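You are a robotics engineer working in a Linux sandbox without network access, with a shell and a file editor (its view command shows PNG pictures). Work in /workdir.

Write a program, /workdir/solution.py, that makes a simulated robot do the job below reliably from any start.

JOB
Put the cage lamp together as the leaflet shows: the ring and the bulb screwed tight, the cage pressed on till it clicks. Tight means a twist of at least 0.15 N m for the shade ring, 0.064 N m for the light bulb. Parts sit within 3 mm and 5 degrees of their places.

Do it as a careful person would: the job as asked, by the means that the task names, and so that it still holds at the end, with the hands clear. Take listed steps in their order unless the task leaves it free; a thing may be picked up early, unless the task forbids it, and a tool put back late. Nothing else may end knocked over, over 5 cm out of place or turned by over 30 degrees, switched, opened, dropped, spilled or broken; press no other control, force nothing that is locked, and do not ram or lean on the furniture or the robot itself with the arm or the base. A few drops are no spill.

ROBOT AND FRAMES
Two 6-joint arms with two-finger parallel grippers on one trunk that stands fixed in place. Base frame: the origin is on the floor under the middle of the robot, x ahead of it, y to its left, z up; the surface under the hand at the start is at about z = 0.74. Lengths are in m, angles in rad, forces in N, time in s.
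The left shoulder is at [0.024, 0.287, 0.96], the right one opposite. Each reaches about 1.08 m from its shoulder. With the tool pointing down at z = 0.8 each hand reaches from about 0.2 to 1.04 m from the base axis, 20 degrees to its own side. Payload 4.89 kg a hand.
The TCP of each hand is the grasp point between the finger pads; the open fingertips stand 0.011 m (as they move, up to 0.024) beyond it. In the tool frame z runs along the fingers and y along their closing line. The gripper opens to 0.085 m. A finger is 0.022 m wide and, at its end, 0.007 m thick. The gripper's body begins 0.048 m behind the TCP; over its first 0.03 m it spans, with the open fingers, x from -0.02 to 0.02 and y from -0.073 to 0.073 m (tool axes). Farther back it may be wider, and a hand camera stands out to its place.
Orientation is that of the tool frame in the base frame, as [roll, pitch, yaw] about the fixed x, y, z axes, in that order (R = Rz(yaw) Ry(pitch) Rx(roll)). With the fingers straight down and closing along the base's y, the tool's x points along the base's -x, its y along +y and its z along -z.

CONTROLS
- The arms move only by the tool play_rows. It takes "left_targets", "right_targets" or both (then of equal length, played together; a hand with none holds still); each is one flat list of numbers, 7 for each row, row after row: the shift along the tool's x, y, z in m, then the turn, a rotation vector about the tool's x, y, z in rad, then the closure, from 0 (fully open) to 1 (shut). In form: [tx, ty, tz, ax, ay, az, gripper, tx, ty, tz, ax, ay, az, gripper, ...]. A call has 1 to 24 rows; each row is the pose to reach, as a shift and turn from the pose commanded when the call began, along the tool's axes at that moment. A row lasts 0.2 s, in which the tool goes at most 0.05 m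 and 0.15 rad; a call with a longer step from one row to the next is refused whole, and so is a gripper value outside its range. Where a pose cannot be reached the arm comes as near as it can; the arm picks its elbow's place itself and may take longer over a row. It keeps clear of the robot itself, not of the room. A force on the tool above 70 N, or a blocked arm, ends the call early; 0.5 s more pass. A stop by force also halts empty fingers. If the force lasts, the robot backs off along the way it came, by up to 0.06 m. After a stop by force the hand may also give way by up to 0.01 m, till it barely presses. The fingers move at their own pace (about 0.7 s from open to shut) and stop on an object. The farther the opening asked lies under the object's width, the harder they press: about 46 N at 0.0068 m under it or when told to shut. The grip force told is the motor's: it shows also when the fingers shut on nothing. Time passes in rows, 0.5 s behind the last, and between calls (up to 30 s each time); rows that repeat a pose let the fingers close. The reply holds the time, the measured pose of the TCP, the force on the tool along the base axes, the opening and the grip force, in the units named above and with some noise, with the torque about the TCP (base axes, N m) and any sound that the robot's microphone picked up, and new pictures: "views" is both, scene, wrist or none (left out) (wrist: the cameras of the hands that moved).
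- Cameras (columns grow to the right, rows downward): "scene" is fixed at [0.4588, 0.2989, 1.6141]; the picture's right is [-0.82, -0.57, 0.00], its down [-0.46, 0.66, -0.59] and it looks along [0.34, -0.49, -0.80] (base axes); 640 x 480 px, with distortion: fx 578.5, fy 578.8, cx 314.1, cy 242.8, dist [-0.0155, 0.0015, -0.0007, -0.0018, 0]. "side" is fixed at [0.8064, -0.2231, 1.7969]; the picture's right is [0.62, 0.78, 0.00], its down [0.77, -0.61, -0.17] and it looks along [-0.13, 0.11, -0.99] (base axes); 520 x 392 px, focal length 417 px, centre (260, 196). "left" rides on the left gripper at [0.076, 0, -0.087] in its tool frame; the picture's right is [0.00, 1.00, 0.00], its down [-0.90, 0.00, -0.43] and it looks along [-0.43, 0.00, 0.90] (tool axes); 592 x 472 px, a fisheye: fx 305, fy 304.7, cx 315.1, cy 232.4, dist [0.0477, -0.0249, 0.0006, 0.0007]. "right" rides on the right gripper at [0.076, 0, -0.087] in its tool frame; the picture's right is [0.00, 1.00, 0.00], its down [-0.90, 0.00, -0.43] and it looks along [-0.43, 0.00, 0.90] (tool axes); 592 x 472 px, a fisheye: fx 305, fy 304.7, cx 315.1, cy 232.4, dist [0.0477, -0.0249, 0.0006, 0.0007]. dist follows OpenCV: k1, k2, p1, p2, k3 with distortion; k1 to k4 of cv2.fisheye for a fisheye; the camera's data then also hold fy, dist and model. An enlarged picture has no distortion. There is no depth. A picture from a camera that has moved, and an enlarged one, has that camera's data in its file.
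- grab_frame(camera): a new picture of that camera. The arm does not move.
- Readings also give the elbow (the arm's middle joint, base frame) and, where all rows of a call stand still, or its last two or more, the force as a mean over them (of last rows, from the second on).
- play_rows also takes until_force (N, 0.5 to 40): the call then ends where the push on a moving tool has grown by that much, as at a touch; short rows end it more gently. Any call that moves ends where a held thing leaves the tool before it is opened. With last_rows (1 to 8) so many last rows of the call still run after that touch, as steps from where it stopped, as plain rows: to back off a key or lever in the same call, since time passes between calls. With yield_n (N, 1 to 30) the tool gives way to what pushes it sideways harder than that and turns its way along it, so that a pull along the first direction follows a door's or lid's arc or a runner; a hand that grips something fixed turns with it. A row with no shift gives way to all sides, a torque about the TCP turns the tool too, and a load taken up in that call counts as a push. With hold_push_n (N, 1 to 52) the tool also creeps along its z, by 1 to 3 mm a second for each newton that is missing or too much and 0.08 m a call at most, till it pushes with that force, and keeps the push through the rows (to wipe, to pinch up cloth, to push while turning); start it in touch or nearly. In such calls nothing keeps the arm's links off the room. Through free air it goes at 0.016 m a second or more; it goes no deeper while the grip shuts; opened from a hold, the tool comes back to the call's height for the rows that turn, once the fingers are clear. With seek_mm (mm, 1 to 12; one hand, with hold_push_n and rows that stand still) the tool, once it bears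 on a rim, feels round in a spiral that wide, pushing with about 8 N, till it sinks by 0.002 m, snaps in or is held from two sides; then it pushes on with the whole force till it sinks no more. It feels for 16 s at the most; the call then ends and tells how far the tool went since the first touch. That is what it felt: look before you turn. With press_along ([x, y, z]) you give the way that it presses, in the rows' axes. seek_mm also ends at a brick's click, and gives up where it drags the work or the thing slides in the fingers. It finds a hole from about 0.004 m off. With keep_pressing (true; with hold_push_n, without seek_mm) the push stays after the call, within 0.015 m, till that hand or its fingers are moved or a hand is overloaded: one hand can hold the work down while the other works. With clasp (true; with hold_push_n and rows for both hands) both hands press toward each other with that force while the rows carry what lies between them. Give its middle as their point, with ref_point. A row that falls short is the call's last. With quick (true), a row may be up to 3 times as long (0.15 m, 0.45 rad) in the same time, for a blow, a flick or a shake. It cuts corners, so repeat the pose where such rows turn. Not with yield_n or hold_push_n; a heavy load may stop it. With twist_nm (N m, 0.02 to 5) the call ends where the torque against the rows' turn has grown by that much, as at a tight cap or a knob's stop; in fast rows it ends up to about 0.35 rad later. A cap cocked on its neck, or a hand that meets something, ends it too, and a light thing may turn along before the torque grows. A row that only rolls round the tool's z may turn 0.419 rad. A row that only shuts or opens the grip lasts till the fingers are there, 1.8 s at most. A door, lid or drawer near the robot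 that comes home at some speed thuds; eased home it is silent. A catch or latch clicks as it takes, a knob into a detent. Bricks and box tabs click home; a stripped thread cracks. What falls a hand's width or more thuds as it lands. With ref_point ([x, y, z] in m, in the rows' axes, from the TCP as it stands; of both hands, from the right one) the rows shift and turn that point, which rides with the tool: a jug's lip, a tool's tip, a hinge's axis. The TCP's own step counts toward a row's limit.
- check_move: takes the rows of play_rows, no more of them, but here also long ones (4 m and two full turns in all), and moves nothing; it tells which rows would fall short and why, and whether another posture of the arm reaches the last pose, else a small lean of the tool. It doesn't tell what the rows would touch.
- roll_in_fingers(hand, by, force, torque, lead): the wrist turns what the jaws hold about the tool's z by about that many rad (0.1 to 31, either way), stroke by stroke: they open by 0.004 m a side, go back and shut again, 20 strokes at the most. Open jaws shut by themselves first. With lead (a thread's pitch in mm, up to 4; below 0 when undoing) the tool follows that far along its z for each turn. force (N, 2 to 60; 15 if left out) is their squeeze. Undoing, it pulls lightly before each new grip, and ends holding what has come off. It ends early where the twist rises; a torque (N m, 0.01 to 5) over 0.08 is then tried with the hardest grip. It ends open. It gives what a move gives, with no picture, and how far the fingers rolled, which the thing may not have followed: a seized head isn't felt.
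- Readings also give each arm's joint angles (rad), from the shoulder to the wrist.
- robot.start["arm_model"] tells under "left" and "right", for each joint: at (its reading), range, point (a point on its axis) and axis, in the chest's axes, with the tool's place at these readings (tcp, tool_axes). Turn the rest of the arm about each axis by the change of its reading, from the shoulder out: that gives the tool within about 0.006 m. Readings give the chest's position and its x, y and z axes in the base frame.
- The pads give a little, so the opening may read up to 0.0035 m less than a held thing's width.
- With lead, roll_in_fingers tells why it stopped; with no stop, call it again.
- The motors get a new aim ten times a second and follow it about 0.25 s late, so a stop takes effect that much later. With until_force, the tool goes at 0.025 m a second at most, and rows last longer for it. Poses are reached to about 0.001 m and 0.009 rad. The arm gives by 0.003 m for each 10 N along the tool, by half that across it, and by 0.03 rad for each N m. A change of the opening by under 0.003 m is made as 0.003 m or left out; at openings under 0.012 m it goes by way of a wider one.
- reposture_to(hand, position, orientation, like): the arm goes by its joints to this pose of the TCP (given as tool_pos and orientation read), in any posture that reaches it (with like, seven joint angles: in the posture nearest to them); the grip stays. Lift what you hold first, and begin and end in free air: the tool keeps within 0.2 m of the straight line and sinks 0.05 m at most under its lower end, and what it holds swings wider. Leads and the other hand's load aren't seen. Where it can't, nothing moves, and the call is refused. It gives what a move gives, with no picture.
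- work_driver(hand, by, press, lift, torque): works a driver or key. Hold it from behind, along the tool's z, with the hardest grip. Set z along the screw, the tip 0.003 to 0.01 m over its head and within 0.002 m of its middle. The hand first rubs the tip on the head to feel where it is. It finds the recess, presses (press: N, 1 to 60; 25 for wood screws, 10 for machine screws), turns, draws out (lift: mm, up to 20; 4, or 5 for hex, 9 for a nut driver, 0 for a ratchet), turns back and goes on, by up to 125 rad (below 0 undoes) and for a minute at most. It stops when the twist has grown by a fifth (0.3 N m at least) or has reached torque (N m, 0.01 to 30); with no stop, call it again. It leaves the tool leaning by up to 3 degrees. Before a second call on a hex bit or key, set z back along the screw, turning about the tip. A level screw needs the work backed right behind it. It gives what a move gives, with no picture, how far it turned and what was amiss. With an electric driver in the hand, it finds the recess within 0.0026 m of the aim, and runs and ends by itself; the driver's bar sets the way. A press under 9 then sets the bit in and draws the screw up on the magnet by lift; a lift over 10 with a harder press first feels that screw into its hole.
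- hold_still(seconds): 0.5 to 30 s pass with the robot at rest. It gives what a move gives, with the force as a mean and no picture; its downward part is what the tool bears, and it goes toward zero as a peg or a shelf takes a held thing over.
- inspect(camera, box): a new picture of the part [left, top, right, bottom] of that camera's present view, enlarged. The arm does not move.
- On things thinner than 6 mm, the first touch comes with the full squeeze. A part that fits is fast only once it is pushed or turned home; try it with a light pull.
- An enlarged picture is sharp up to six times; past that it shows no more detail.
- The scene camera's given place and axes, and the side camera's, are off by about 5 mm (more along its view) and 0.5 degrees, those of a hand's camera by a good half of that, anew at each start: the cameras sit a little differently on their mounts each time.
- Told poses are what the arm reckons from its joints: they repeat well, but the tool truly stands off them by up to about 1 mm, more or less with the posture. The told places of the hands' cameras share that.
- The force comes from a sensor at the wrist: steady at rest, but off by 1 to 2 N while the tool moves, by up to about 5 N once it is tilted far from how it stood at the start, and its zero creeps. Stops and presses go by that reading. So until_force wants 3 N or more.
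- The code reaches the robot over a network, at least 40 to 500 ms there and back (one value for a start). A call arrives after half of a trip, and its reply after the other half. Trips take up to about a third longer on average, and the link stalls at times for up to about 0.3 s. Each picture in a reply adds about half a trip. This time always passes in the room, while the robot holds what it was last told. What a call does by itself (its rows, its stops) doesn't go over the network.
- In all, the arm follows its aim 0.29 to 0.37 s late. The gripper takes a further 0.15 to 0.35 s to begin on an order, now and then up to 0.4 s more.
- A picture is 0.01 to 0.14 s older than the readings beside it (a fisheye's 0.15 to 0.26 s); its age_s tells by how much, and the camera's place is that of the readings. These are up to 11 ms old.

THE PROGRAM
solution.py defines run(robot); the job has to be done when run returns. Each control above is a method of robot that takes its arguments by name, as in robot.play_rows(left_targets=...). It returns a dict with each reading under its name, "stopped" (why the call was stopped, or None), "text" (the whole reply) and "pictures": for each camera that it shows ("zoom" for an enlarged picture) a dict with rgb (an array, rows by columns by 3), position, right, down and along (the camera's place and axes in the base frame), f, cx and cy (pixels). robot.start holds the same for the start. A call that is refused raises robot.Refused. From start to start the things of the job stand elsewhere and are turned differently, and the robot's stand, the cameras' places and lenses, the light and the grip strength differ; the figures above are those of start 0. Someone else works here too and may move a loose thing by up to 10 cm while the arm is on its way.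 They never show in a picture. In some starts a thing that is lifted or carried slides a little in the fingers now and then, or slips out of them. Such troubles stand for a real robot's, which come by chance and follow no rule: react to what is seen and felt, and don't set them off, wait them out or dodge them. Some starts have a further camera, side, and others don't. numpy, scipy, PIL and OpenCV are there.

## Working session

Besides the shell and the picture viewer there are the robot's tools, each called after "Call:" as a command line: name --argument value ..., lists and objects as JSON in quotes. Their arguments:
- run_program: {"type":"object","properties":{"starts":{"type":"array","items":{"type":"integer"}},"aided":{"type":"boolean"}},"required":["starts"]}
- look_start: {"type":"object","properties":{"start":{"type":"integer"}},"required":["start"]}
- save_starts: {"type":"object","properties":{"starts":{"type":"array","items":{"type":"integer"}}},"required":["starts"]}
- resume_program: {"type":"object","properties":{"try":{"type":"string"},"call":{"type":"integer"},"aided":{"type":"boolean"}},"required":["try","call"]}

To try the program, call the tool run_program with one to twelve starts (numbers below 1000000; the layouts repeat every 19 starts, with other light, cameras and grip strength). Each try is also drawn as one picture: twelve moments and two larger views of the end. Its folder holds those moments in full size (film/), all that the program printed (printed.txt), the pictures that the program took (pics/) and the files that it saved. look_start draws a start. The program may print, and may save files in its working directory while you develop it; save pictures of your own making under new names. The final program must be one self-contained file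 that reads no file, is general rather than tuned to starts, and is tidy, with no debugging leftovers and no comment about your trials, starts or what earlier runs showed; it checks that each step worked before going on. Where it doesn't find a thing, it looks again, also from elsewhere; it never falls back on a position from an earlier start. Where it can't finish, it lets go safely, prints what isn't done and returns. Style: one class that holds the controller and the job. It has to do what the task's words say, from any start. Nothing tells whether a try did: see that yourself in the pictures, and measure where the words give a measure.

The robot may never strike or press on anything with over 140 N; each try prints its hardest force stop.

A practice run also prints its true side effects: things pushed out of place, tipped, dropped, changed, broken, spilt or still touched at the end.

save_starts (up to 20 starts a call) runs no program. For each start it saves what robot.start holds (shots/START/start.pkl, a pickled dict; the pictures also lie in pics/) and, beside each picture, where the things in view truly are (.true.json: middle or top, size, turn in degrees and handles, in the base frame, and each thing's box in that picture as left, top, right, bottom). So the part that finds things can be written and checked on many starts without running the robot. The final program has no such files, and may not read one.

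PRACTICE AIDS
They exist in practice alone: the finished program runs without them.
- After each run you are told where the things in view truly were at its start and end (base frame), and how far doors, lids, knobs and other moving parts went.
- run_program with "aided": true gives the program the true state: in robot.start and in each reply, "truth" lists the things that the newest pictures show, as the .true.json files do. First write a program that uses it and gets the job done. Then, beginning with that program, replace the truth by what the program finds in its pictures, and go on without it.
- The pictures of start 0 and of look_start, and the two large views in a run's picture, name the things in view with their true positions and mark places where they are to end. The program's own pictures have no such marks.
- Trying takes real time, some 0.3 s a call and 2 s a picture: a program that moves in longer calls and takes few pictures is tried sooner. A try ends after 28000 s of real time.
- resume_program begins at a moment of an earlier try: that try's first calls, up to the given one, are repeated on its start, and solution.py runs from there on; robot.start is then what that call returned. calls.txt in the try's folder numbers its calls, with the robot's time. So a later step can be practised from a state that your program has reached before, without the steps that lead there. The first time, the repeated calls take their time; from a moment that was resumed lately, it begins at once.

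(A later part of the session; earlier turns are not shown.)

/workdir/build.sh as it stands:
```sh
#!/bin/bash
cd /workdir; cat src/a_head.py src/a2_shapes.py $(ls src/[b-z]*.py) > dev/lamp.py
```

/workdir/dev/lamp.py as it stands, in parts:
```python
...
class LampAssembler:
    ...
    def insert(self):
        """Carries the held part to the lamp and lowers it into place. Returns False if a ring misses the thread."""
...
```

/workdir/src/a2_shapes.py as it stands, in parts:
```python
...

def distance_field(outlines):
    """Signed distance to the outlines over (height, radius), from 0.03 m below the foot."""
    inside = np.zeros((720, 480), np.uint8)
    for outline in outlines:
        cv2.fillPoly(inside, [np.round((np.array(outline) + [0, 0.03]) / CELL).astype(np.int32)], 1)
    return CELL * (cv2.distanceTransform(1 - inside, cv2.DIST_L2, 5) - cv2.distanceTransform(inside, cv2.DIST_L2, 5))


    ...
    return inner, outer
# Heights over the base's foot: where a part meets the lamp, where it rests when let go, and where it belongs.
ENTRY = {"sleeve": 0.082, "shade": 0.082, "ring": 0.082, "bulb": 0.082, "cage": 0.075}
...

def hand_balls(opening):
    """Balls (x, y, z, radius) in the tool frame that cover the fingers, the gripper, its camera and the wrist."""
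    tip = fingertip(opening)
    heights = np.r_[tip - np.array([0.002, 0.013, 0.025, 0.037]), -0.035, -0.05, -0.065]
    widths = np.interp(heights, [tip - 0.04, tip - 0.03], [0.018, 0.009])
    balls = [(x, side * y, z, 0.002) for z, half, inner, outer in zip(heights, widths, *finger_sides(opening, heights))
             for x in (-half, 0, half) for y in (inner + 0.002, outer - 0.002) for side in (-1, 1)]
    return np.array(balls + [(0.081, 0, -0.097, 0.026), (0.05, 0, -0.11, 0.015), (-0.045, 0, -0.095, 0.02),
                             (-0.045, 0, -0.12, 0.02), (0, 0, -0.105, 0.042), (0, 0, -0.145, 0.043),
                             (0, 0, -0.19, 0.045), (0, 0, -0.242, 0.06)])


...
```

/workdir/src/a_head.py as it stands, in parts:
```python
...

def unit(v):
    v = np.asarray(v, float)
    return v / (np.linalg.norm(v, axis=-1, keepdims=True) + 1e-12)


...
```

```bash
cd /workdir && cat > /tmp/e.py <<'EOF'
h=open('src/a_head.py').read(); a=open('src/a2_shapes.py').read()
i=h.index('def unit'); head,geo=h[:i],h[i:]
j=a.index('def distance_field'); k=a.index('# Heights over the base'); l=a.index('def hand_balls')
c1,f1,c2,f2=a[:j],a[j:k],a[k:l],a[l:]
open('src/a_head.py','w').write(head.rstrip('\n')+'\n\n'+c1.rstrip('\n')+'\n\n'+c2.rstrip('\n')+'\n\n\n')
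open('src/a2_shapes.py','w').write(geo.rstrip('\n')+'\n\n\n'+f1.rstrip('\n')+'\n\n\n'+f2.rstrip('\n')+'\n\n\n')
EOF
python /tmp/e.py && ./build.sh && python -c "import sys;sys.path.insert(0,'dev');import lamp" && cp dev/lamp.py solution.py && sed -n 1,135p solution.py && grep -n "^def \|^class " solution.py | head -40
```

```text
"""Assembles the cage lamp: base, sleeve, shade, ring, bulb and cage, in the leaflet's order."""
import cv2
import numpy as np
from scipy.ndimage import gaussian_filter1d
from scipy.optimize import least_squares
from scipy.spatial.transform import Rotation, Slerp
from scipy.special import expit

UP = np.array([0.0, 0.0, 1.0])
HANDS = ("left", "right")
FULL_OPENING = 0.085
SHARES = np.linspace(0, 1, 25)
DOZEN = np.arange(12) * np.pi / 6
GRID_STEP = 0.004
GRID = np.stack(np.meshgrid(np.arange(0.55, 1.15, GRID_STEP), np.arange(-0.7, 0.7, GRID_STEP), 0.0,
                            indexing="ij"), -1)[:, :, 0]
CAMERA_PLACE = np.array([0.076, 0.0, -0.087])

# Outlines (radius, height) of the round things, anticlockwise from the foot, in m.
PROFILES = {
    "base": [[(0, 0), (0.0647, 0), (0.0647, 0.014), (0.05, 0.024), (0.0194, 0.024), (0.0194, 0.0805), (0.0179, 0.082),
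              (0.0147, 0.082), (0.0137, 0.081), (0.0137, 0.058), (0, 0.058)]],
    "sleeve": [[(0.0206, 0), (0.0245, 0), (0.0245, 0.03), (0.0206, 0.03)]],
    "shade": [[(0.0205, 0), (0.035, 0), (0.078, 0.02), (0.078, 0.037), (0.0745, 0.037), (0.0745, 0.022),
               (0.035, 0.003), (0.0205, 0.003)]],
    "ring": [[(0.0199, 0), (0.0268, 0), (0.0268, 0.018), (0.0199, 0.018)]],
    "holder": [[(0.014, 0), (0.021, 0), (0.021, 0.018), (0.014, 0.018)]],
    "bulb": [[(0, 0), (0.005, 0), (0.0125, 0.0045), (0.0125, 0.0245), (0.013, 0.025), (0.0152, 0.035), (0.0222, 0.047),
              (0.0232, 0.052), (0.0232, 0.062), (0.0222, 0.067), (0.0195, 0.0715), (0.012, 0.0783), (0, 0.08)]],
    "cage": [[(0.028, 0), (0.0326, 0), (0.0326, 0.0093), (0.028, 0.0093)],
             [(0, 0.087), (0.0115, 0.087), (0.0115, 0.093), (0.009, 0.093), (0.009, 0.107), (0.007, 0.109),
              (0, 0.109)]],
}
HULLS = dict(PROFILES, cage=[[(0, 0), (0.0326, 0), (0.032, 0.065), (0.0245, 0.083), (0.009, 0.094), (0.009, 0.109),
                              (0, 0.109)]])
CAGE_WIRE = [(0.0305, 0.009), (0.0305, 0.065), (0.023, 0.082), (0.0115, 0.0885)]
CAGE_HOOP = (0.0305, 0.049)
WIRE_RADIUS = 0.0014
# Circles (radius, height) that show as sharp edges.
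RIMS = {
    "base": [(0.0194, 0.0805), (0.0147, 0.082), (0.0194, 0.024), (0.0647, 0.0), (0.0647, 0.014)],
    "sleeve": PROFILES["sleeve"][0],
    "shade": [(0.0205, 0.003), (0.078, 0.037), (0.0745, 0.037), (0.078, 0.02)],
    "ring": PROFILES["ring"][0],
    "holder": PROFILES["holder"][0],
    "bulb": [(0.013, 0.025)],
    "cage": PROFILES["cage"][0] + [(0.009, 0.093), (0.0077, 0.108)],
}
MIDDLE = {"base": 0.082, "sleeve": 0.03, "shade": 0.003, "ring": 0.018, "holder": 0.018, "bulb": 0.057, "cage": 0.05}
# How a thing shows from above: the height of a key point on its axis, and level circles round that point
# (colour, radius, rise, weight) where a colour is expected or, with a negative weight, is not.
MARKS = {
    "base": (0.02, [("black", 0.055, 0, 0.6), ("black", 0.075, -0.02, -0.6), ("white", 0.0165, 0.062, 0.4)]),
    "sleeve": (0.03, [("brass", 0.0225, 0, 1), ("brass", 0.012, 0, -0.5), ("brass", 0.031, 0, -0.5)]),
    "shade": (0.037, [("green", 0.069, 0, 0.6), ("green", 0.035, -0.033, 0.4), ("green", 0.087, 0, -0.6),
                      ("green", 0.013, -0.034, -0.3)]),
    "ring": (0.018, [("white", 0.0233, 0, 1), ("white", 0.009, 0, -0.7), ("white", 0.033, 0, -0.5)]),
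    "holder": (0.018, [("wood", 0.0175, 0, 1), ("wood", 0.007, 0, -0.5), ("wood", 0.028, 0, -0.5)]),
    "bulb": (0.057, [("white", 0.006, 0, 0.5), ("white", 0.018, 0, 0.5), ("white", 0.03, 0, -0.7)]),
    "cage": (0.101, [("brass", 0.004, 0, 1), ("brass", 0.017, 0, -1)]),
}
# The ways a thing comes to rest: its tilt, and how high its key point then lies over the table.
RESTS = {
    "base": [(0, 0.02)], "sleeve": [(0, 0.034)], "shade": [(0, 0.041)], "ring": [(0, 0.022)], "holder": [(0, 0.024)],
    "bulb": [(1.36, 0.026), (0, 0.063)],
    "cage": [(1.5, 0.04), (1.76, 0.027), (2.02, 0.015), (0, 0.105)],
}
# How a part shows from any side: its colour, the height of a key point on its axis, and the radii round that point
# at which the colour is expected and is not.
BLOBS = {"sleeve": ("brass", 0.015, 0.019, 0.034), "shade": ("green", 0.02, 0.045, 0.088),
         "ring": ("white", 0.009, 0.021, 0.034), "bulb": ("white", 0.057, 0.015, 0.03),
         "cage": ("brass", 0.101, 0.004, 0.017)}
# Parts whose two ends are alike.
TUBES = ("sleeve", "ring")
LEAST_WORTH = {"base": 0.45, "sleeve": 0.45, "shade": 0.5, "ring": 0.5, "holder": 0.5, "bulb": 1.0, "cage": 1.2}
LEAST_STRAY_WORTH = 0.8
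LEAST_SCORE = {"base": 0.35, "sleeve": 0.35, "shade": 0.4, "ring": 0.35, "holder": 0.4, "bulb": 0.35, "cage": 0.32}
LEAFLET_WIDTH = 0.42
SOCKET_TOP = 0.082
CAGE_TOP = 0.109
BOARD = 0.006
CELL = 0.00025

# Heights over the base's foot: where a part meets the lamp, where it rests when let go, and where it belongs.
ENTRY = {"sleeve": 0.082, "shade": 0.082, "ring": 0.082, "bulb": 0.082, "cage": 0.075}
LOOSE = {"sleeve": 0.024, "shade": 0.054, "ring": 0.066, "bulb": 0.069, "cage": 0.0585}
SEAT = {"base": 0.0, "sleeve": 0.024, "shade": 0.054, "ring": 0.057, "bulb": 0.058, "cage": 0.057}
# Heights at which a held part is lined up with the lamp.
HOVER = {"sleeve": [0.115], "shade": [0.09], "ring": [0.115], "bulb": [0.1], "cage": [0.15, 0.088]}
# The twist to screw to, in N m, with a margin over what counts as tight.
TWIST = {"ring": 0.32, "bulb": 0.17}
# Ways to hold a part: the point (radius, height) between the pads, the width there, the tool's leans from the
# part's axis, how far the TCP may stay behind the point, and a cost. Grips with a cost only serve to lay a part
# out anew.
GRIPS = {
    "base": [((0, 0.075), 0.0388, [0, 0.25], [0], 0)],
    "sleeve": [((0, 0.026), 0.049, [0], [0, 0.004, 0.008], 0),
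               ((0, 0.015), 0.049, [0.3, 0.55, 0.7, 0.8, 2.34, 2.44], [0.011, 0.014], 0.5),
               ((0.0225, 0.036), 0.0039, [0, 0.3, 0.6], [0, 0.004], 1),
               ((0, 0.015), 0.049, np.arange(1.0, 2.2, 0.19), [0.005, 0.011], 3)],
    "shade": [((0.0763, 0.049), 0.0036, [0], [0, 0.003], 0)],
    "ring": [((0, 0.025), 0.0536, [0], [0, 0.003, 0.006], 0),
             ((0, 0.009), 0.0536, [0.3, 0.55, 0.7, 0.8, 2.34, 2.44], [0.013], 0.5),
             ((0.0233, 0.03), 0.0069, [0, 0.3, 0.6], [0, 0.004], 1),
             ((0, 0.009), 0.0536, np.arange(1.0, 2.2, 0.19), [0.005, 0.011], 3)],
    "bulb": [((0, 0.057), 0.046, np.arange(0, 2.1, 0.15), [0, 0.004, 0.008, 0.012], 0),
             ((0, 0.012), 0.026, np.arange(1.2, 2.0, 0.15), [0.01, 0.014, 0.018], 1)],
    "cage": [((0, 0.052), 0.0638, np.arange(0, 0.7, 0.15), [0.014], 0),
             ((0, 0.052), 0.0638, np.arange(0.75, 2.5, 0.12), [0, 0.005], 0),
             ((0, 0.008), 0.0652, np.arange(1.2, 2.5, 0.15), [0, 0.005], 1),
             ((0, 0.107), 0.018, np.arange(1.45, 1.9, 0.15), [0.005, 0.012], 2)],
}
# Turns about a thing's own axes from which a fit starts as well.
TILTS = np.array([(1, 0, 0), (-1, 0, 0), (0, 1, 0), (0, -1, 0)])
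STARTS = {"cage": [(0, 0, -0.35), (0, 0, 0.35)], "ring": 0.2 * TILTS, "bulb": 0.25 * TILTS}
LYING = {"sleeve": np.pi / 2, "ring": np.pi / 2, "bulb": 1.36, "cage": 1.78}
# The ball that a close view shows: its middle's height on the axis, and its radius.
VIEW = {"base": (0.04, 0.085), "sleeve": (0.015, 0.045), "shade": (0.02, 0.095), "ring": (0.009, 0.045),
        "bulb": (0.042, 0.06), "cage": (0.052, 0.075)}
# Poses of the left hand for looking over the table (x, y, z, lean, yaw); the right hand's are their mirror images.
SURVEY_VIEWS = [(0.76, 0.27, 1.13, 0.15, 0), (0.86, 0.36, 1.03, 0.2, 0), (0.8, 0.15, 1.03, 0.2, 0.8),
                (0.66, 0.35, 1.05, 0, -0.8)]
# Views of the socket for calibration: the tool's yaw, its distance, its lean and the way that it leans.
CALIBRATION_VIEWS = [(-2, 0.04, 0, 0), (-1.2, 0.13, 0, 0), (0, 0.04, 0, 0), (2, 0.04, 0, 0), (1.2, 0.13, 0, 0),
                     (0.6, 0.06, 0.6, 0.9), (-0.6, 0.06, 0.6, -0.9)]
MOST_LEAN = 1.0
FARTHEST_MOVE = 0.15
HAND_OVER = np.array([0.52, 0.0, 1.05])
STAND_OFF = 0.08
TRIES = 7


def unit(v):
    v = np.asarray(v, float)
    return v / (np.linalg.norm(v, axis=-1, keepdims=True) + 1e-12)
133:def unit(v):
138:def turn(vector):
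142:def turn_between(a, b):
148:def angle_between(a, b):
152:def heading(angle):
156:def axes(z, x_hint):
163:def pointing_down(yaw=0.0):
168:def project(picture, points):
181:def sample(image, pixels):
190:def distance_field(outlines):
198:def circle(radius, height, angles):
203:def along(corners, spacing):
213:def cage_wires():
221:def fingertip(opening):
226:def finger_sides(opening, z):
234:def hand_balls(opening):
246:def part_balls(name, pose):
253:def compose(outer, inner):
257:def inverse(pose):
261:def upright(rotation):
265:def flipped(name, pose):
270:def middle_of(name, pose):
274:def changed(name, pose, change):
281:def starts(name, pose):
285:class LampAssembler:
1483:def run(robot):
```

Call:
run_program --starts '[50,51,52,53,54,55,56,57,58,59,60,61]'

```text
start 50: the program ran to its end; ended at 842 s after 398 calls; force stops 0; side effects: none; picture: runs/025_start50/film.png
truly, at the start (base frame, m): lamp base middle [0.876, 0.088, 0.781], turned 111.0 degrees; brass sleeve middle [0.738, 0.363, 0.761], turned -92.0 degrees; enamel shade middle [0.902, 0.326, 0.764], turned 70.0 degrees; shade ring middle [0.747, -0.143, 0.755], turned 77.0 degrees; light bulb middle [0.838, -0.23, 0.762], turned 162.0 degrees; wire cage middle [0.933, -0.156, 0.8], turned 6.0 degrees; bulb board middle [0.834, -0.166, 0.752], turned -84.0 degrees; shade board middle [0.828, 0.359, 0.743], turned -92.0 degrees
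truly, at the end (base frame, m): lamp base middle [0.741, 0.044, 0.781], turned 103.0 degrees; brass sleeve middle [0.741, 0.043, 0.779], turned -100.0 degrees; enamel shade middle [0.741, 0.044, 0.812], turned -42.0 degrees; shade ring middle [0.741, 0.044, 0.806], turned 64.0 degrees; light bulb middle [0.741, 0.044, 0.838], turned -169.0 degrees; wire cage middle [0.741, 0.044, 0.852], turned 45.0 degrees; shade board middle [0.828, 0.359, 0.743], turned -92.0 degrees
The lamp is put together.

start 51: the program ran to its end; ended at 820 s after 398 calls; force stops 0; side effects: none; picture: runs/025_start51/film.png
truly, at the start (base frame, m): lamp base middle [0.811, -0.032, 0.781], turned -129.0 degrees; brass sleeve middle [0.693, 0.203, 0.761], turned -81.0 degrees; enamel shade middle [0.832, 0.205, 0.764], turned -10.0 degrees; shade ring middle [0.738, -0.303, 0.755], turned 78.0 degrees; light bulb middle [0.806, -0.388, 0.763], turned -43.0 degrees; wire cage middle [0.881, -0.391, 0.773], turned -1.0 degrees; bulb board middle [0.804, -0.328, 0.752], turned -87.0 degrees; shade board middle [0.782, 0.216, 0.743], turned -81.0 degrees
truly, at the end (base frame, m): lamp base middle [0.766, -0.005, 0.781], turned -129.0 degrees; brass sleeve middle [0.766, -0.005, 0.779], turned -81.0 degrees; enamel shade middle [0.766, -0.005, 0.812], turned -117.0 degrees; shade ring middle [0.766, -0.005, 0.806], turned 73.0 degrees; light bulb middle [0.766, -0.005, 0.838], turned -121.0 degrees; wire cage middle [0.766, -0.005, 0.852], turned 120.0 degrees; bulb board middle [0.804, -0.328, 0.752], turned -87.0 degrees; shade board middle [0.782, 0.216, 0.743], turned -81.0 degrees
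The lamp is put together.

start 52: the program ran to its end; ended at 821 s after 430 calls; force stops 0; side effects: none; picture: runs/025_start52/film.png
truly, at the start (base frame, m): lamp base middle [0.828, 0.11, 0.781], turned -135.0 degrees; brass sleeve middle [0.739, 0.328, 0.761], turned 173.0 degrees; enamel shade middle [0.863, 0.34, 0.764], turned -91.0 degrees; shade ring middle [0.686, -0.182, 0.755], turned -6.0 degrees; light bulb middle [0.838, -0.213, 0.766], turned 14.0 degrees; wire cage middle [0.979, -0.244, 0.77], turned 54.0 degrees; shade board middle [0.818, 0.341, 0.743], turned -91.0 degrees; bulb board middle [0.833, -0.173, 0.752], turned -87.0 degrees
truly, at the end (base frame, m): lamp base middle [0.733, 0.054, 0.781], turned -135.0 degrees; brass sleeve middle [0.733, 0.054, 0.779], turned 171.0 degrees; enamel shade middle [0.732, 0.054, 0.812], turned 176.0 degrees; shade ring middle [0.733, 0.054, 0.806], turned -28.0 degrees; light bulb middle [0.733, 0.054, 0.838], turned -136.0 degrees; wire cage middle [0.733, 0.054, 0.852], turned 135.0 degrees; shade board middle [0.818, 0.341, 0.743], turned -91.0 degrees
Trouble: the sleeve is no longer where it was.
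The lamp is put together.

start 53: the program ran to its end; ended at 740 s after 379 calls; force stops 0; side effects: none; picture: runs/025_start53/film.png
truly, at the start (base frame, m): lamp base middle [0.787, -0.009, 0.781], turned -144.0 degrees; brass sleeve middle [0.724, 0.245, 0.761], turned 4.0 degrees; enamel shade middle [0.872, 0.258, 0.764], turned -89.0 degrees; shade ring middle [0.635, -0.345, 0.749], turned 126.0 degrees; light bulb middle [0.739, -0.365, 0.76], turned -149.0 degrees; wire cage middle [0.876, -0.252, 0.776], turned -38.0 degrees; bulb board middle [0.8, -0.268, 0.752], turned -84.0 degrees; shade board middle [0.794, 0.222, 0.743], turned -88.0 degrees
truly, at the end (base frame, m): lamp base middle [0.763, -0.003, 0.781], turned -143.0 degrees; brass sleeve middle [0.763, -0.002, 0.779], turned 6.0 degrees; enamel shade middle [0.763, -0.002, 0.812], turned 168.0 degrees; shade ring middle [0.763, -0.003, 0.806], turned 122.0 degrees; light bulb middle [0.763, -0.003, 0.838], turned 178.0 degrees; wire cage middle [0.763, -0.003, 0.852], turned 119.0 degrees; bulb board middle [0.8, -0.268, 0.752], turned -84.0 degrees; shade board middle [0.794, 0.222, 0.743], turned -88.0 degrees
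The lamp is put together.

start 54: the program ran to its end; ended at 792 s after 396 calls; force stops 0; side effects: none; picture: runs/025_start54/film.png
truly, at the start (base frame, m): lamp base middle [0.851, -0.205, 0.781], turned -169.0 degrees; brass sleeve middle [0.736, 0.128, 0.761], turned 152.0 degrees; enamel shade middle [0.886, 0.139, 0.764], turned -81.0 degrees; shade ring middle [0.759, -0.443, 0.753], turned -177.0 degrees; light bulb middle [0.805, -0.366, 0.765], turned -130.0 degrees; wire cage middle [0.944, -0.446, 0.773], turned 20.0 degrees; shade board middle [0.827, 0.153, 0.743], turned -94.0 degrees; bulb board middle [0.847, -0.375, 0.752], turned -89.0 degrees
truly, at the end (base frame, m): lamp base middle [0.719, -0.065, 0.781], turned -170.0 degrees; brass sleeve middle [0.718, -0.064, 0.779], turned 151.0 degrees; enamel shade middle [0.719, -0.064, 0.812], turned 175.0 degrees; shade ring middle [0.719, -0.065, 0.806], turned -156.0 degrees; light bulb middle [0.719, -0.065, 0.838], turned -166.0 degrees; wire cage middle [0.719, -0.065, 0.852], turned 120.0 degrees; bulb board middle [0.847, -0.375, 0.752], turned -89.0 degrees
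The lamp is put together.

start 55: the program ran to its end; ended at 863 s after 399 calls; force stops 0; side effects: none; picture: runs/025_start55/film.png
truly, at the start (base frame, m): lamp base middle [0.825, -0.038, 0.781], turned 53.0 degrees; brass sleeve middle [0.709, 0.3, 0.761], turned 102.0 degrees; enamel shade middle [0.869, 0.286, 0.764], turned 173.0 degrees; shade ring middle [0.697, -0.19, 0.755], turned 137.0 degrees; light bulb middle [0.697, -0.29, 0.763], turned -77.0 degrees; wire cage middle [0.904, -0.293, 0.771], turned 28.0 degrees; bulb board middle [0.78, -0.22, 0.752], turned -90.0 degrees; shade board middle [0.789, 0.306, 0.743], turned -104.0 degrees
truly, at the end (base frame, m): lamp base middle [0.766, -0.002, 0.781], turned 53.0 degrees; brass sleeve middle [0.766, -0.003, 0.779], turned 101.0 degrees; enamel shade middle [0.767, -0.002, 0.812], turned 64.0 degrees; shade ring middle [0.766, -0.002, 0.806], turned 114.0 degrees; light bulb middle [0.766, -0.002, 0.838], turned -129.0 degrees; wire cage middle [0.766, -0.002, 0.852], turned 120.0 degrees; shade board middle [0.789, 0.305, 0.743], turned -104.0 degrees; bulb board middle [0.78, -0.22, 0.752], turned -90.0 degrees
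The lamp is put together.

start 56: the program ran to its end; ended at 844 s after 407 calls; force stops 0; side effects: none; picture: runs/025_start56/film.png
truly, at the start (base frame, m): lamp base middle [0.821, 0.001, 0.781], turned -153.0 degrees; brass sleeve middle [0.686, 0.31, 0.761], turned -106.0 degrees; enamel shade middle [0.838, 0.286, 0.764], turned -10.0 degrees; shade ring middle [0.74, -0.2, 0.755], turned 178.0 degrees; light bulb middle [0.789, -0.276, 0.76], turned 115.0 degrees; wire cage middle [0.901, -0.225, 0.776], turned 1.0 degrees; bulb board middle [0.801, -0.202, 0.752], turned -85.0 degrees; shade board middle [0.772, 0.285, 0.743], turned -106.0 degrees
truly, at the end (base frame, m): lamp base middle [0.761, 0.001, 0.781], turned -153.0 degrees; brass sleeve middle [0.76, 0.001, 0.779], turned -107.0 degrees; enamel shade middle [0.761, 0.002, 0.812], turned -118.0 degrees; shade ring middle [0.761, 0.001, 0.806], turned 170.0 degrees; light bulb middle [0.761, 0.001, 0.838], turned 119.0 degrees; wire cage middle [0.761, 0.001, 0.852], turned 119.0 degrees; shade board middle [0.772, 0.285, 0.743], turned -106.0 degrees; bulb board middle [0.801, -0.202, 0.752], turned -85.0 degrees
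The lamp is put together.

start 57: the program ran to its end; ended at 732 s after 372 calls; force stops 0; side effects: none; picture: runs/025_start57/film.png
truly, at the start (base frame, m): lamp base middle [0.81, -0.183, 0.781], turned -177.0 degrees; brass sleeve middle [0.723, 0.114, 0.761], turned -86.0 degrees; enamel shade middle [0.858, 0.123, 0.764], turned -86.0 degrees; shade ring middle [0.686, -0.418, 0.755], turned -16.0 degrees; light bulb middle [0.81, -0.414, 0.765], turned 4.0 degrees; wire cage middle [0.875, -0.432, 0.776], turned -152.0 degrees; bulb board middle [0.786, -0.38, 0.752], turned -85.0 degrees; shade board middle [0.813, 0.12, 0.743], turned -86.0 degrees
truly, at the end (base frame, m): lamp base middle [0.726, -0.061, 0.781], turned -176.0 degrees; brass sleeve middle [0.725, -0.062, 0.779], turned -80.0 degrees; enamel shade middle [0.726, -0.061, 0.812], turned 174.0 degrees; shade ring middle [0.726, -0.061, 0.806], turned -5.0 degrees; light bulb middle [0.726, -0.061, 0.838], turned -157.0 degrees; wire cage middle [0.726, -0.061, 0.852], turned 124.0 degrees; bulb board middle [0.786, -0.38, 0.752], turned -85.0 degrees
The lamp is put together.

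start 58: the program ran to its end; ended at 729 s after 366 calls; force stops 0; side effects: none; picture: runs/025_start58/film.png
truly, at the start (base frame, m): lamp base middle [0.78, -0.041, 0.781], turned 42.0 degrees; brass sleeve middle [0.709, 0.251, 0.761], turned -86.0 degrees; enamel shade middle [0.837, 0.274, 0.764], turned -178.0 degrees; shade ring middle [0.727, -0.309, 0.755], turned -55.0 degrees; light bulb middle [0.799, -0.288, 0.786], turned 6.0 degrees; wire cage middle [0.883, -0.257, 0.776], turned -79.0 degrees; bulb board middle [0.799, -0.288, 0.752], turned -84.0 degrees; shade board middle [0.799, 0.257, 0.743], turned -86.0 degrees
truly, at the end (base frame, m): lamp base middle [0.756, -0.018, 0.781], turned 45.0 degrees; brass sleeve middle [0.756, -0.018, 0.779], turned -83.0 degrees; enamel shade middle [0.756, -0.018, 0.812], turned 81.0 degrees; shade ring middle [0.756, -0.018, 0.806], turned -60.0 degrees; light bulb middle [0.756, -0.018, 0.838], turned -23.0 degrees; wire cage middle [0.756, -0.018, 0.852], turned 105.0 degrees; bulb board middle [0.799, -0.288, 0.752], turned -84.0 degrees; shade board middle [0.799, 0.257, 0.743], turned -86.0 degrees
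The lamp is put together.

start 59: the program ran to its end; ended at 803 s after 406 calls; force stops 0; side effects: none; picture: runs/025_start59/film.png
truly, at the start (base frame, m): lamp base middle [0.841, 0.118, 0.781], turned 7.0 degrees; brass sleeve middle [0.735, 0.3, 0.761], turned -90.0 degrees; enamel shade middle [0.905, 0.333, 0.764], turned 61.0 degrees; shade ring middle [0.724, -0.215, 0.755], turned -18.0 degrees; light bulb middle [0.711, -0.356, 0.76], turned -177.0 degrees; wire cage middle [0.953, -0.226, 0.778], turned -161.0 degrees; bulb board middle [0.82, -0.221, 0.752], turned -76.0 degrees; shade board middle [0.825, 0.3, 0.743], turned -90.0 degrees
truly, at the end (base frame, m): lamp base middle [0.732, 0.052, 0.781], turned 7.0 degrees; brass sleeve middle [0.732, 0.053, 0.779], turned -91.0 degrees; enamel shade middle [0.732, 0.052, 0.812], turned -34.0 degrees; shade ring middle [0.732, 0.052, 0.806], turned -27.0 degrees; light bulb middle [0.732, 0.052, 0.838], turned -103.0 degrees; wire cage middle [0.732, 0.052, 0.852], turned 75.0 degrees; shade board middle [0.825, 0.3, 0.743], turned -90.0 degrees; bulb board middle [0.82, -0.221, 0.752], turned -76.0 degrees
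Trouble: the cage is no longer where it was.
The lamp is put together.

start 60: the program ran to its end; ended at 791 s after 399 calls; force stops 0; side effects: none; picture: runs/025_start60/film.png
truly, at the start (base frame, m): lamp base middle [0.847, 0.067, 0.781], turned -43.0 degrees; brass sleeve middle [0.782, 0.338, 0.761], turned 29.0 degrees; enamel shade middle [0.923, 0.321, 0.764], turned -175.0 degrees; shade ring middle [0.716, -0.238, 0.753], turned -134.0 degrees; light bulb middle [0.83, -0.17, 0.786], turned 0.0 degrees; wire cage middle [0.925, -0.207, 0.776], turned 54.0 degrees; shade board middle [0.861, 0.359, 0.743], turned -98.0 degrees; bulb board middle [0.83, -0.17, 0.752], turned -90.0 degrees
truly, at the end (base frame, m): lamp base middle [0.756, 0.018, 0.781], turned -45.0 degrees; brass sleeve middle [0.755, 0.018, 0.779], turned 28.0 degrees; enamel shade middle [0.756, 0.019, 0.812], turned 83.0 degrees; shade ring middle [0.756, 0.018, 0.806], turned -129.0 degrees; light bulb middle [0.756, 0.018, 0.838], turned 61.0 degrees; wire cage middle [0.756, 0.018, 0.852], turned 120.0 degrees; shade board middle [0.861, 0.359, 0.743], turned -98.0 degrees
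The lamp is put together.

start 61: the program ran to its end; ended at 690 s after 390 calls; force stops 0; side effects: none; picture: runs/025_start61/film.png
truly, at the start (base frame, m): lamp base middle [0.777, -0.03, 0.781], turned -17.0 degrees; brass sleeve middle [0.697, 0.274, 0.761], turned -101.0 degrees; enamel shade middle [0.83, 0.25, 0.764], turned -101.0 degrees; shade ring middle [0.668, -0.328, 0.755], turned 97.0 degrees; light bulb middle [0.7, -0.241, 0.766], turned 80.0 degrees; wire cage middle [0.901, -0.328, 0.774], turned 161.0 degrees; shade board middle [0.786, 0.258, 0.743], turned -101.0 degrees; bulb board middle [0.78, -0.27, 0.752], turned -90.0 degrees
truly, at the end (base frame, m): lamp base middle [0.755, -0.015, 0.781], turned -16.0 degrees; brass sleeve middle [0.754, -0.015, 0.779], turned -101.0 degrees; enamel shade middle [0.755, -0.014, 0.812], turned 154.0 degrees; shade ring middle [0.755, -0.015, 0.806], turned 120.0 degrees; light bulb middle [0.755, -0.015, 0.838], turned -149.0 degrees; wire cage middle [0.755, -0.015, 0.852], turned 137.0 degrees; bulb board middle [0.78, -0.27, 0.752], turned -90.0 degrees; shade board middle [0.786, 0.258, 0.743], turned -101.0 degrees
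The lamp is put together.
```

```bash
cd /workdir && cmp solution.py dev/lamp.py && echo same && ls runs | tail -14 && ls runs/025_start52 runs/025_start52/film && for r in runs/025_*; do echo $r; cat $r/printed.txt; done; tail -25 runs/025_start52/calls.txt | cut -c1-220
```

```text
same
024_start10
024_start5
025_start50
025_start51
025_start52
025_start53
025_start54
025_start55
025_start56
025_start57
025_start58
025_start59
025_start60
025_start61
runs/025_start52:
calls.txt
film
film.png
pics
printed.txt
solution.py

runs/025_start52/film:
00_0s.png
01_46s.png
02_71s.png
03_110s.png
04_139s.png
05_200s.png
06_250s.png
07_359s.png
08_442s.png
09_616s.png
10_720s.png
11_821s.png
runs/025_start50
The lamp is put together.
runs/025_start51
The lamp is put together.
runs/025_start52
Trouble: the sleeve is no longer where it was.
The lamp is put together.
runs/025_start53
The lamp is put together.
runs/025_start54
The lamp is put together.
runs/025_start55
The lamp is put together.
runs/025_start56
The lamp is put together.
runs/025_start57
The lamp is put together.
runs/025_start58
The lamp is put together.
runs/025_start59
Trouble: the cage is no longer where it was.
The lamp is put together.
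runs/025_start60
The lamp is put together.
runs/025_start61
The lamp is put together.
406 780.8 s play_rows
407 780.9 s inspect
408 781.2 s inspect
409 782.8 s play_rows
410 786.5 s play_rows
411 786.6 s inspect
412 787.0 s inspect
413 788.5 s play_rows
414 789.9 s play_rows
415 793.3 s play_rows
416 794.7 s play_rows
417 796.6 s play_rows
418 796.8 s inspect
419 798.1 s play_rows
420 800.9 s play_rows
421 801.0 s inspect
422 801.3 s inspect
423 803.3 s play_rows
424 804.6 s play_rows
425 806.9 s play_rows
426 809.4 s play_rows
427 812.0 s play_rows
428 814.6 s play_rows
429 816.7 s play_rows
430 821.3 s play_rows
```

View /workdir/runs/025_start52/film.png

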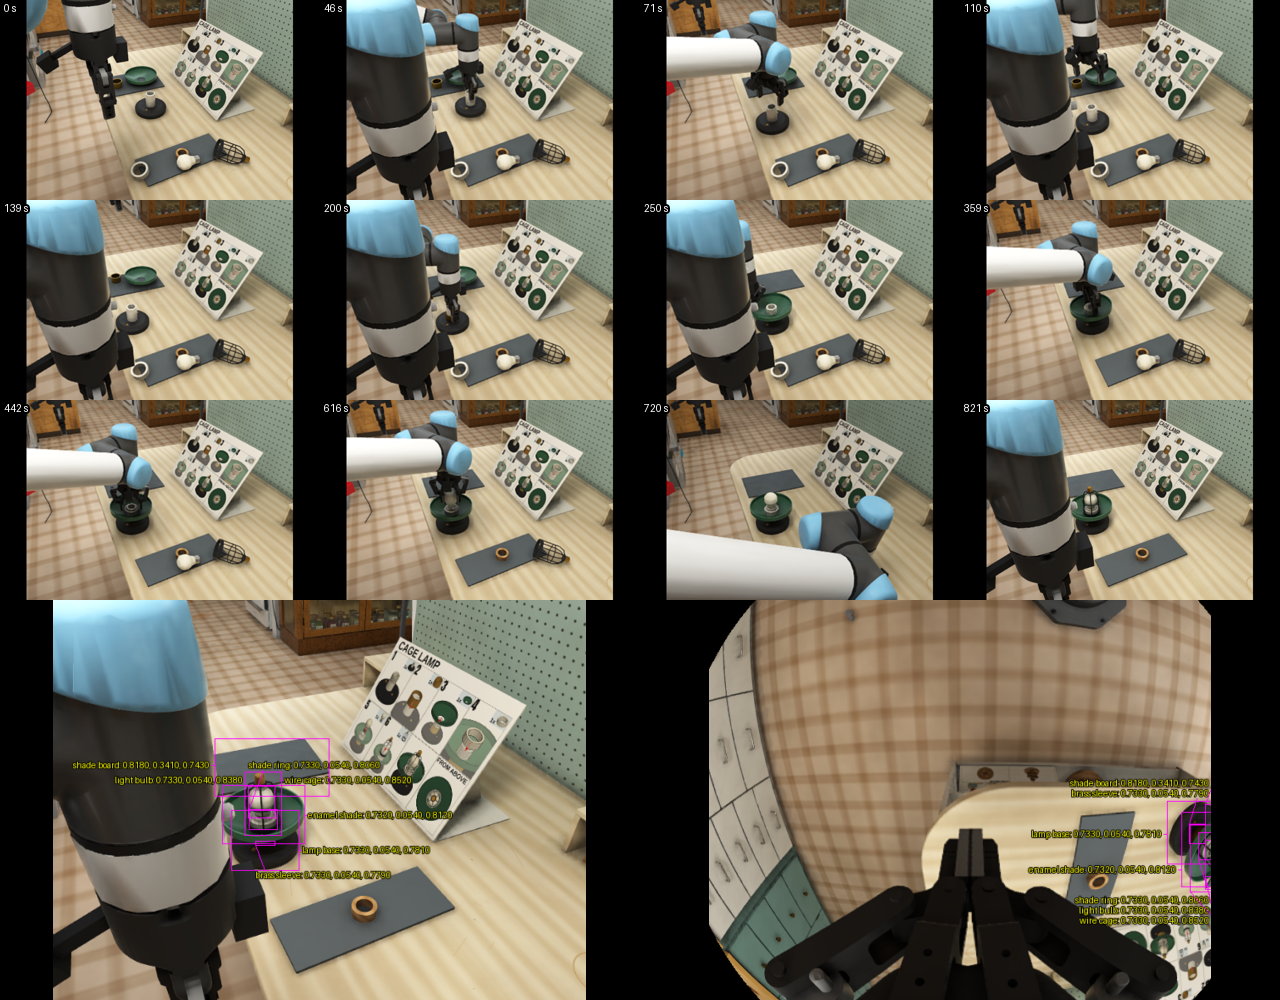

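Call:
run_program --starts '[62,63,64,65,66,67,68,1069,2070,3071,4072,5073]'

```text
start 62: the program ran to its end; ended at 948 s after 449 calls; force stops 0; side effects: none; picture: runs/026_start62/film.png
truly, at the start (base frame, m): lamp base middle [0.868, 0.038, 0.781], turned 33.0 degrees; brass sleeve middle [0.772, 0.305, 0.761], turned -6.0 degrees; enamel shade middle [0.901, 0.286, 0.764], turned -175.0 degrees; shade ring middle [0.704, -0.254, 0.755], turned -121.0 degrees; light bulb middle [0.845, -0.253, 0.765], turned 135.0 degrees; wire cage middle [0.982, -0.187, 0.774], turned 127.0 degrees; shade board middle [0.814, 0.298, 0.743], turned -88.0 degrees; bulb board middle [0.83, -0.22, 0.752], turned -90.0 degrees
truly, at the end (base frame, m): lamp base middle [0.763, -0.005, 0.781], turned 33.0 degrees; brass sleeve middle [0.762, -0.006, 0.779], turned -3.0 degrees; enamel shade middle [0.764, -0.005, 0.812], turned 82.0 degrees; shade ring middle [0.763, -0.005, 0.806], turned -125.0 degrees; light bulb middle [0.763, -0.005, 0.838], turned -159.0 degrees; wire cage middle [0.763, -0.005, 0.852], turned 119.0 degrees; shade board middle [0.814, 0.298, 0.743], turned -88.0 degrees; bulb board middle [0.83, -0.22, 0.752], turned -90.0 degrees
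Trouble: the sleeve is no longer where it was.
The lamp is put together.

start 63: the program ran to its end; ended at 885 s after 380 calls; force stops 0; side effects: none; picture: runs/026_start63/film.png
truly, at the start (base frame, m): lamp base middle [0.869, -0.153, 0.781], turned 148.0 degrees; brass sleeve middle [0.744, 0.117, 0.761], turned -83.0 degrees; enamel shade middle [0.9, 0.123, 0.764], turned 66.0 degrees; shade ring middle [0.778, -0.427, 0.754], turned 143.0 degrees; light bulb middle [0.875, -0.4, 0.766], turned 60.0 degrees; wire cage middle [0.978, -0.401, 0.778], turned 165.0 degrees; shade board middle [0.833, 0.128, 0.743], turned -83.0 degrees; bulb board middle [0.845, -0.366, 0.752], turned -92.0 degrees
truly, at the end (base frame, m): lamp base middle [0.721, -0.062, 0.781], turned 149.0 degrees; brass sleeve middle [0.72, -0.062, 0.779], turned -85.0 degrees; enamel shade middle [0.72, -0.063, 0.812], turned 107.0 degrees; shade ring middle [0.721, -0.062, 0.806], turned 161.0 degrees; light bulb middle [0.721, -0.062, 0.838], turned -136.0 degrees; wire cage middle [0.721, -0.062, 0.852], turned 135.0 degrees; bulb board middle [0.846, -0.369, 0.752], turned -92.0 degrees
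The lamp is put together.

start 64: the program ran to its end; ended at 1109 s after 535 calls; force stops 0; side effects: none; picture: runs/026_start64/film.png
truly, at the start (base frame, m): lamp base middle [0.844, 0.092, 0.781], turned 69.0 degrees; brass sleeve middle [0.748, 0.34, 0.761], turned -88.0 degrees; enamel shade middle [0.883, 0.345, 0.764], turned -88.0 degrees; shade ring middle [0.835, -0.236, 0.753], turned 2.0 degrees; light bulb middle [0.693, -0.197, 0.763], turned -166.0 degrees; wire cage middle [0.956, -0.16, 0.776], turned -174.0 degrees; shade board middle [0.838, 0.344, 0.743], turned -88.0 degrees; bulb board middle [0.832, -0.165, 0.752], turned -97.0 degrees
truly, at the end (base frame, m): lamp base middle [0.744, 0.025, 0.781], turned 71.0 degrees; brass sleeve middle [0.744, 0.024, 0.779], turned -85.0 degrees; enamel shade middle [0.744, 0.025, 0.812], turned 173.0 degrees; shade ring middle [0.744, 0.025, 0.806], turned -19.0 degrees; light bulb middle [0.744, 0.025, 0.838], turned -158.0 degrees; wire cage middle [0.744, 0.025, 0.852], turned 116.0 degrees; shade board middle [0.838, 0.344, 0.743], turned -88.0 degrees
Trouble: the fingers didn't find the shade.
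Trouble: the cage is no longer where it was.
Trouble: the cage is no longer where it was.
The lamp is put together.

start 65: the program ran to its end; ended at 662 s after 382 calls; force stops 0; side effects: none; picture: runs/026_start65/film.png
truly, at the start (base frame, m): lamp base middle [0.809, -0.097, 0.781], turned -67.0 degrees; brass sleeve middle [0.705, 0.186, 0.761], turned -83.0 degrees; enamel shade middle [0.851, 0.179, 0.764], turned -177.0 degrees; shade ring middle [0.654, -0.385, 0.754], turned -153.0 degrees; light bulb middle [0.8, -0.341, 0.786], turned 10.0 degrees; wire cage middle [0.902, -0.317, 0.776], turned -25.0 degrees; shade board middle [0.794, 0.197, 0.743], turned -83.0 degrees; bulb board middle [0.8, -0.341, 0.752], turned -80.0 degrees
truly, at the end (base frame, m): lamp base middle [0.73, -0.049, 0.781], turned -65.0 degrees; brass sleeve middle [0.729, -0.05, 0.779], turned -78.0 degrees; enamel shade middle [0.729, -0.049, 0.812], turned 88.0 degrees; shade ring middle [0.73, -0.049, 0.806], turned -151.0 degrees; light bulb middle [0.73, -0.049, 0.838], turned -5.0 degrees; wire cage middle [0.73, -0.049, 0.852], turned 117.0 degrees; bulb board middle [0.8, -0.341, 0.752], turned -80.0 degrees; shade board middle [0.794, 0.196, 0.743], turned -83.0 degrees
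The lamp is put together.

start 66: the program ran to its end; ended at 752 s after 404 calls; force stops 0; side effects: none; picture: runs/026_start66/film.png
truly, at the start (base frame, m): lamp base middle [0.862, 0.079, 0.781], turned 30.0 degrees; brass sleeve middle [0.735, 0.3, 0.761], turned -90.0 degrees; enamel shade middle [0.893, 0.297, 0.764], turned 126.0 degrees; shade ring middle [0.727, -0.268, 0.755], turned -61.0 degrees; light bulb middle [0.845, -0.348, 0.76], turned -79.0 degrees; wire cage middle [0.936, -0.175, 0.776], turned -154.0 degrees; bulb board middle [0.83, -0.22, 0.752], turned -90.0 degrees
truly, at the end (base frame, m): lamp base middle [0.757, 0.019, 0.781], turned 33.0 degrees; brass sleeve middle [0.756, 0.019, 0.779], turned -85.0 degrees; enamel shade middle [0.758, 0.019, 0.812], turned 16.0 degrees; shade ring middle [0.757, 0.019, 0.806], turned -67.0 degrees; light bulb middle [0.757, 0.019, 0.838], turned 75.0 degrees; wire cage middle [0.757, 0.019, 0.852], turned 120.0 degrees; shade board middle [0.825, 0.3, 0.743], turned -90.0 degrees; bulb board middle [0.83, -0.22, 0.752], turned -90.0 degrees
The lamp is put together.

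start 67: the program ran to its end; ended at 751 s after 372 calls; force stops 0; side effects: none; picture: runs/026_start67/film.png
truly, at the start (base frame, m): lamp base middle [0.777, 0.061, 0.781], turned 78.0 degrees; brass sleeve middle [0.691, 0.278, 0.761], turned -63.0 degrees; enamel shade middle [0.818, 0.269, 0.764], turned -101.0 degrees; shade ring middle [0.667, -0.269, 0.755], turned -64.0 degrees; light bulb middle [0.853, -0.28, 0.761], turned 4.0 degrees; wire cage middle [0.896, -0.179, 0.776], turned -145.0 degrees; shade board middle [0.774, 0.278, 0.743], turned -101.0 degrees; bulb board middle [0.78, -0.22, 0.752], turned -90.0 degrees
truly, at the end (base frame, m): lamp base middle [0.738, 0.041, 0.781], turned 78.0 degrees; brass sleeve middle [0.738, 0.042, 0.779], turned -63.0 degrees; enamel shade middle [0.738, 0.042, 0.812], turned 152.0 degrees; shade ring middle [0.738, 0.041, 0.806], turned -71.0 degrees; light bulb middle [0.738, 0.041, 0.838], turned -165.0 degrees; wire cage middle [0.738, 0.041, 0.852], turned 136.0 degrees; shade board middle [0.774, 0.278, 0.743], turned -101.0 degrees; bulb board middle [0.78, -0.22, 0.752], turned -90.0 degrees
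The lamp is put together.

start 68: the program ran to its end; ended at 779 s after 376 calls; force stops 0; side effects: none; picture: runs/026_start68/film.png
truly, at the start (base frame, m): lamp base middle [0.791, -0.039, 0.781], turned -147.0 degrees; brass sleeve middle [0.705, 0.24, 0.761], turned -82.0 degrees; enamel shade middle [0.839, 0.23, 0.764], turned -70.0 degrees; shade ring middle [0.7, -0.258, 0.755], turned -54.0 degrees; light bulb middle [0.797, -0.258, 0.786], turned -26.0 degrees; wire cage middle [0.858, -0.331, 0.776], turned -103.0 degrees; shade board middle [0.794, 0.253, 0.743], turned -82.0 degrees; bulb board middle [0.797, -0.258, 0.752], turned -116.0 degrees
truly, at the end (base frame, m): lamp base middle [0.755, -0.016, 0.781], turned -145.0 degrees; brass sleeve middle [0.754, -0.017, 0.779], turned -79.0 degrees; enamel shade middle [0.755, -0.016, 0.812], turned -175.0 degrees; shade ring middle [0.755, -0.016, 0.806], turned -55.0 degrees; light bulb middle [0.755, -0.016, 0.838], turned -10.0 degrees; wire cage middle [0.755, -0.016, 0.852], turned 135.0 degrees; bulb board middle [0.797, -0.258, 0.752], turned -116.0 degrees; shade board middle [0.794, 0.253, 0.743], turned -82.0 degrees
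The lamp is put together.

start 1069: the program ran to its end; ended at 818 s after 426 calls; force stops 0; side effects: none; picture: runs/026_start1069/film.png
truly, at the start (base frame, m): lamp base middle [0.868, 0.038, 0.781], turned 33.0 degrees; brass sleeve middle [0.772, 0.305, 0.761], turned -6.0 degrees; enamel shade middle [0.901, 0.286, 0.764], turned -175.0 degrees; shade ring middle [0.704, -0.254, 0.755], turned -121.0 degrees; light bulb middle [0.845, -0.253, 0.765], turned 135.0 degrees; wire cage middle [0.982, -0.187, 0.774], turned 127.0 degrees; shade board middle [0.814, 0.298, 0.743], turned -88.0 degrees; bulb board middle [0.83, -0.22, 0.752], turned -90.0 degrees
truly, at the end (base frame, m): lamp base middle [0.758, 0.0, 0.781], turned 32.0 degrees; brass sleeve middle [0.757, 0.0, 0.779], turned -7.0 degrees; enamel shade middle [0.758, 0.0, 0.812], turned 81.0 degrees; shade ring middle [0.758, 0.0, 0.806], turned -126.0 degrees; light bulb middle [0.758, 0.0, 0.838], turned -151.0 degrees; wire cage middle [0.758, 0.0, 0.852], turned 120.0 degrees; shade board middle [0.814, 0.298, 0.743], turned -88.0 degrees; bulb board middle [0.83, -0.22, 0.752], turned -90.0 degrees
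The lamp is put together.

start 2070: the program ran to its end; ended at 870 s after 416 calls; force stops 0; side effects: none; picture: runs/026_start2070/film.png
truly, at the start (base frame, m): lamp base middle [0.821, 0.001, 0.781], turned -153.0 degrees; brass sleeve middle [0.686, 0.31, 0.761], turned -106.0 degrees; enamel shade middle [0.838, 0.286, 0.764], turned -10.0 degrees; shade ring middle [0.74, -0.2, 0.755], turned 178.0 degrees; light bulb middle [0.789, -0.276, 0.76], turned 115.0 degrees; wire cage middle [0.901, -0.225, 0.776], turned 1.0 degrees; shade board middle [0.772, 0.285, 0.743], turned -106.0 degrees; bulb board middle [0.801, -0.202, 0.752], turned -85.0 degrees
truly, at the end (base frame, m): lamp base middle [0.768, -0.003, 0.781], turned -154.0 degrees; brass sleeve middle [0.768, -0.004, 0.779], turned -109.0 degrees; enamel shade middle [0.768, -0.004, 0.812], turned -119.0 degrees; shade ring middle [0.768, -0.003, 0.806], turned 169.0 degrees; light bulb middle [0.768, -0.003, 0.838], turned 172.0 degrees; wire cage middle [0.768, -0.003, 0.852], turned 120.0 degrees; shade board middle [0.772, 0.285, 0.743], turned -106.0 degrees; bulb board middle [0.801, -0.202, 0.752], turned -85.0 degrees
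Trouble: the sleeve is no longer where it was.
The lamp is put together.

start 3071: the program ran to its end; ended at 337 s after 167 calls; force stops 0; side effects: none; picture: runs/026_start3071/film.png
truly, at the start (base frame, m): lamp base middle [0.876, 0.088, 0.781], turned 111.0 degrees; brass sleeve middle [0.738, 0.363, 0.761], turned -92.0 degrees; enamel shade middle [0.902, 0.326, 0.764], turned 70.0 degrees; shade ring middle [0.747, -0.143, 0.755], turned 77.0 degrees; light bulb middle [0.838, -0.23, 0.762], turned 162.0 degrees; wire cage middle [0.933, -0.156, 0.8], turned 6.0 degrees; shade board middle [0.828, 0.359, 0.743], turned -92.0 degrees; bulb board middle [0.834, -0.166, 0.752], turned -84.0 degrees
truly, at the end (base frame, m): lamp base middle [0.836, 0.065, 0.781], turned 116.0 degrees; brass sleeve middle [0.738, 0.363, 0.761], turned -92.0 degrees; enamel shade middle [0.902, 0.326, 0.764], turned 70.0 degrees; shade ring middle [0.747, -0.143, 0.755], turned 77.0 degrees; light bulb middle [0.838, -0.23, 0.762], turned 162.0 degrees; wire cage middle [0.933, -0.156, 0.8], turned 6.0 degrees; shade board middle [0.828, 0.359, 0.743], turned -92.0 degrees
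Trouble: the base has slipped from the fingers.
Trouble: the base isn't in sight.
Trouble: the base isn't in sight.
Trouble: the base isn't in sight.
Trouble: the base isn't in sight.
Trouble: the base isn't in sight.
Trouble: the base isn't in sight.
Not done: standing the base within reach, setting up the right camera, setting up the left camera, putting on the sleeve, putting on the shade, screwing on the ring, screwing in the bulb, pressing on the cage.

start 4072: the program ran to its end; ended at 902 s after 437 calls; force stops 0; side effects: none; picture: runs/026_start4072/film.png
truly, at the start (base frame, m): lamp base middle [0.869, -0.153, 0.781], turned 148.0 degrees; brass sleeve middle [0.744, 0.117, 0.761], turned -83.0 degrees; enamel shade middle [0.9, 0.123, 0.764], turned 66.0 degrees; shade ring middle [0.778, -0.427, 0.754], turned 143.0 degrees; light bulb middle [0.875, -0.4, 0.766], turned 60.0 degrees; wire cage middle [0.978, -0.401, 0.778], turned 165.0 degrees; shade board middle [0.833, 0.128, 0.743], turned -83.0 degrees
truly, at the end (base frame, m): lamp base middle [0.726, -0.053, 0.781], turned 148.0 degrees; brass sleeve middle [0.726, -0.053, 0.779], turned -79.0 degrees; enamel shade middle [0.726, -0.053, 0.812], turned -35.0 degrees; shade ring middle [0.726, -0.053, 0.806], turned 149.0 degrees; light bulb middle [0.726, -0.053, 0.838], turned -135.0 degrees; wire cage middle [0.726, -0.053, 0.852], turned 135.0 degrees; bulb board middle [0.845, -0.366, 0.752], turned -92.0 degrees
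Trouble: the sleeve has slipped from the fingers.
Trouble: the shade has slipped from the fingers.
The lamp is put together.

start 5073: the program ran to its end; ended at 798 s after 369 calls; force stops 0; side effects: none; picture: runs/026_start5073/film.png
truly, at the start (base frame, m): lamp base middle [0.81, -0.183, 0.781], turned -177.0 degrees; brass sleeve middle [0.723, 0.114, 0.761], turned -86.0 degrees; enamel shade middle [0.858, 0.123, 0.764], turned -86.0 degrees; shade ring middle [0.686, -0.418, 0.755], turned -16.0 degrees; light bulb middle [0.81, -0.414, 0.765], turned 4.0 degrees; wire cage middle [0.875, -0.432, 0.776], turned -152.0 degrees; bulb board middle [0.786, -0.38, 0.752], turned -85.0 degrees; shade board middle [0.813, 0.12, 0.743], turned -86.0 degrees
truly, at the end (base frame, m): lamp base middle [0.721, -0.06, 0.781], turned -173.0 degrees; brass sleeve middle [0.72, -0.06, 0.779], turned -85.0 degrees; enamel shade middle [0.722, -0.06, 0.812], turned 172.0 degrees; shade ring middle [0.721, -0.06, 0.806], turned -19.0 degrees; light bulb middle [0.721, -0.06, 0.838], turned -147.0 degrees; wire cage middle [0.721, -0.06, 0.852], turned 120.0 degrees; bulb board middle [0.786, -0.38, 0.752], turned -85.0 degrees
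The lamp is put together.
```

```bash
cd /workdir && ls -t v | head -30; ls v | grep -i leaf; ls runs/025_start52/pics | tail -5
```

```text
a.png
b.png
468_zoom.png
471_zoom.json
471_zoom.png
473_zoom.json
473_zoom.png
```

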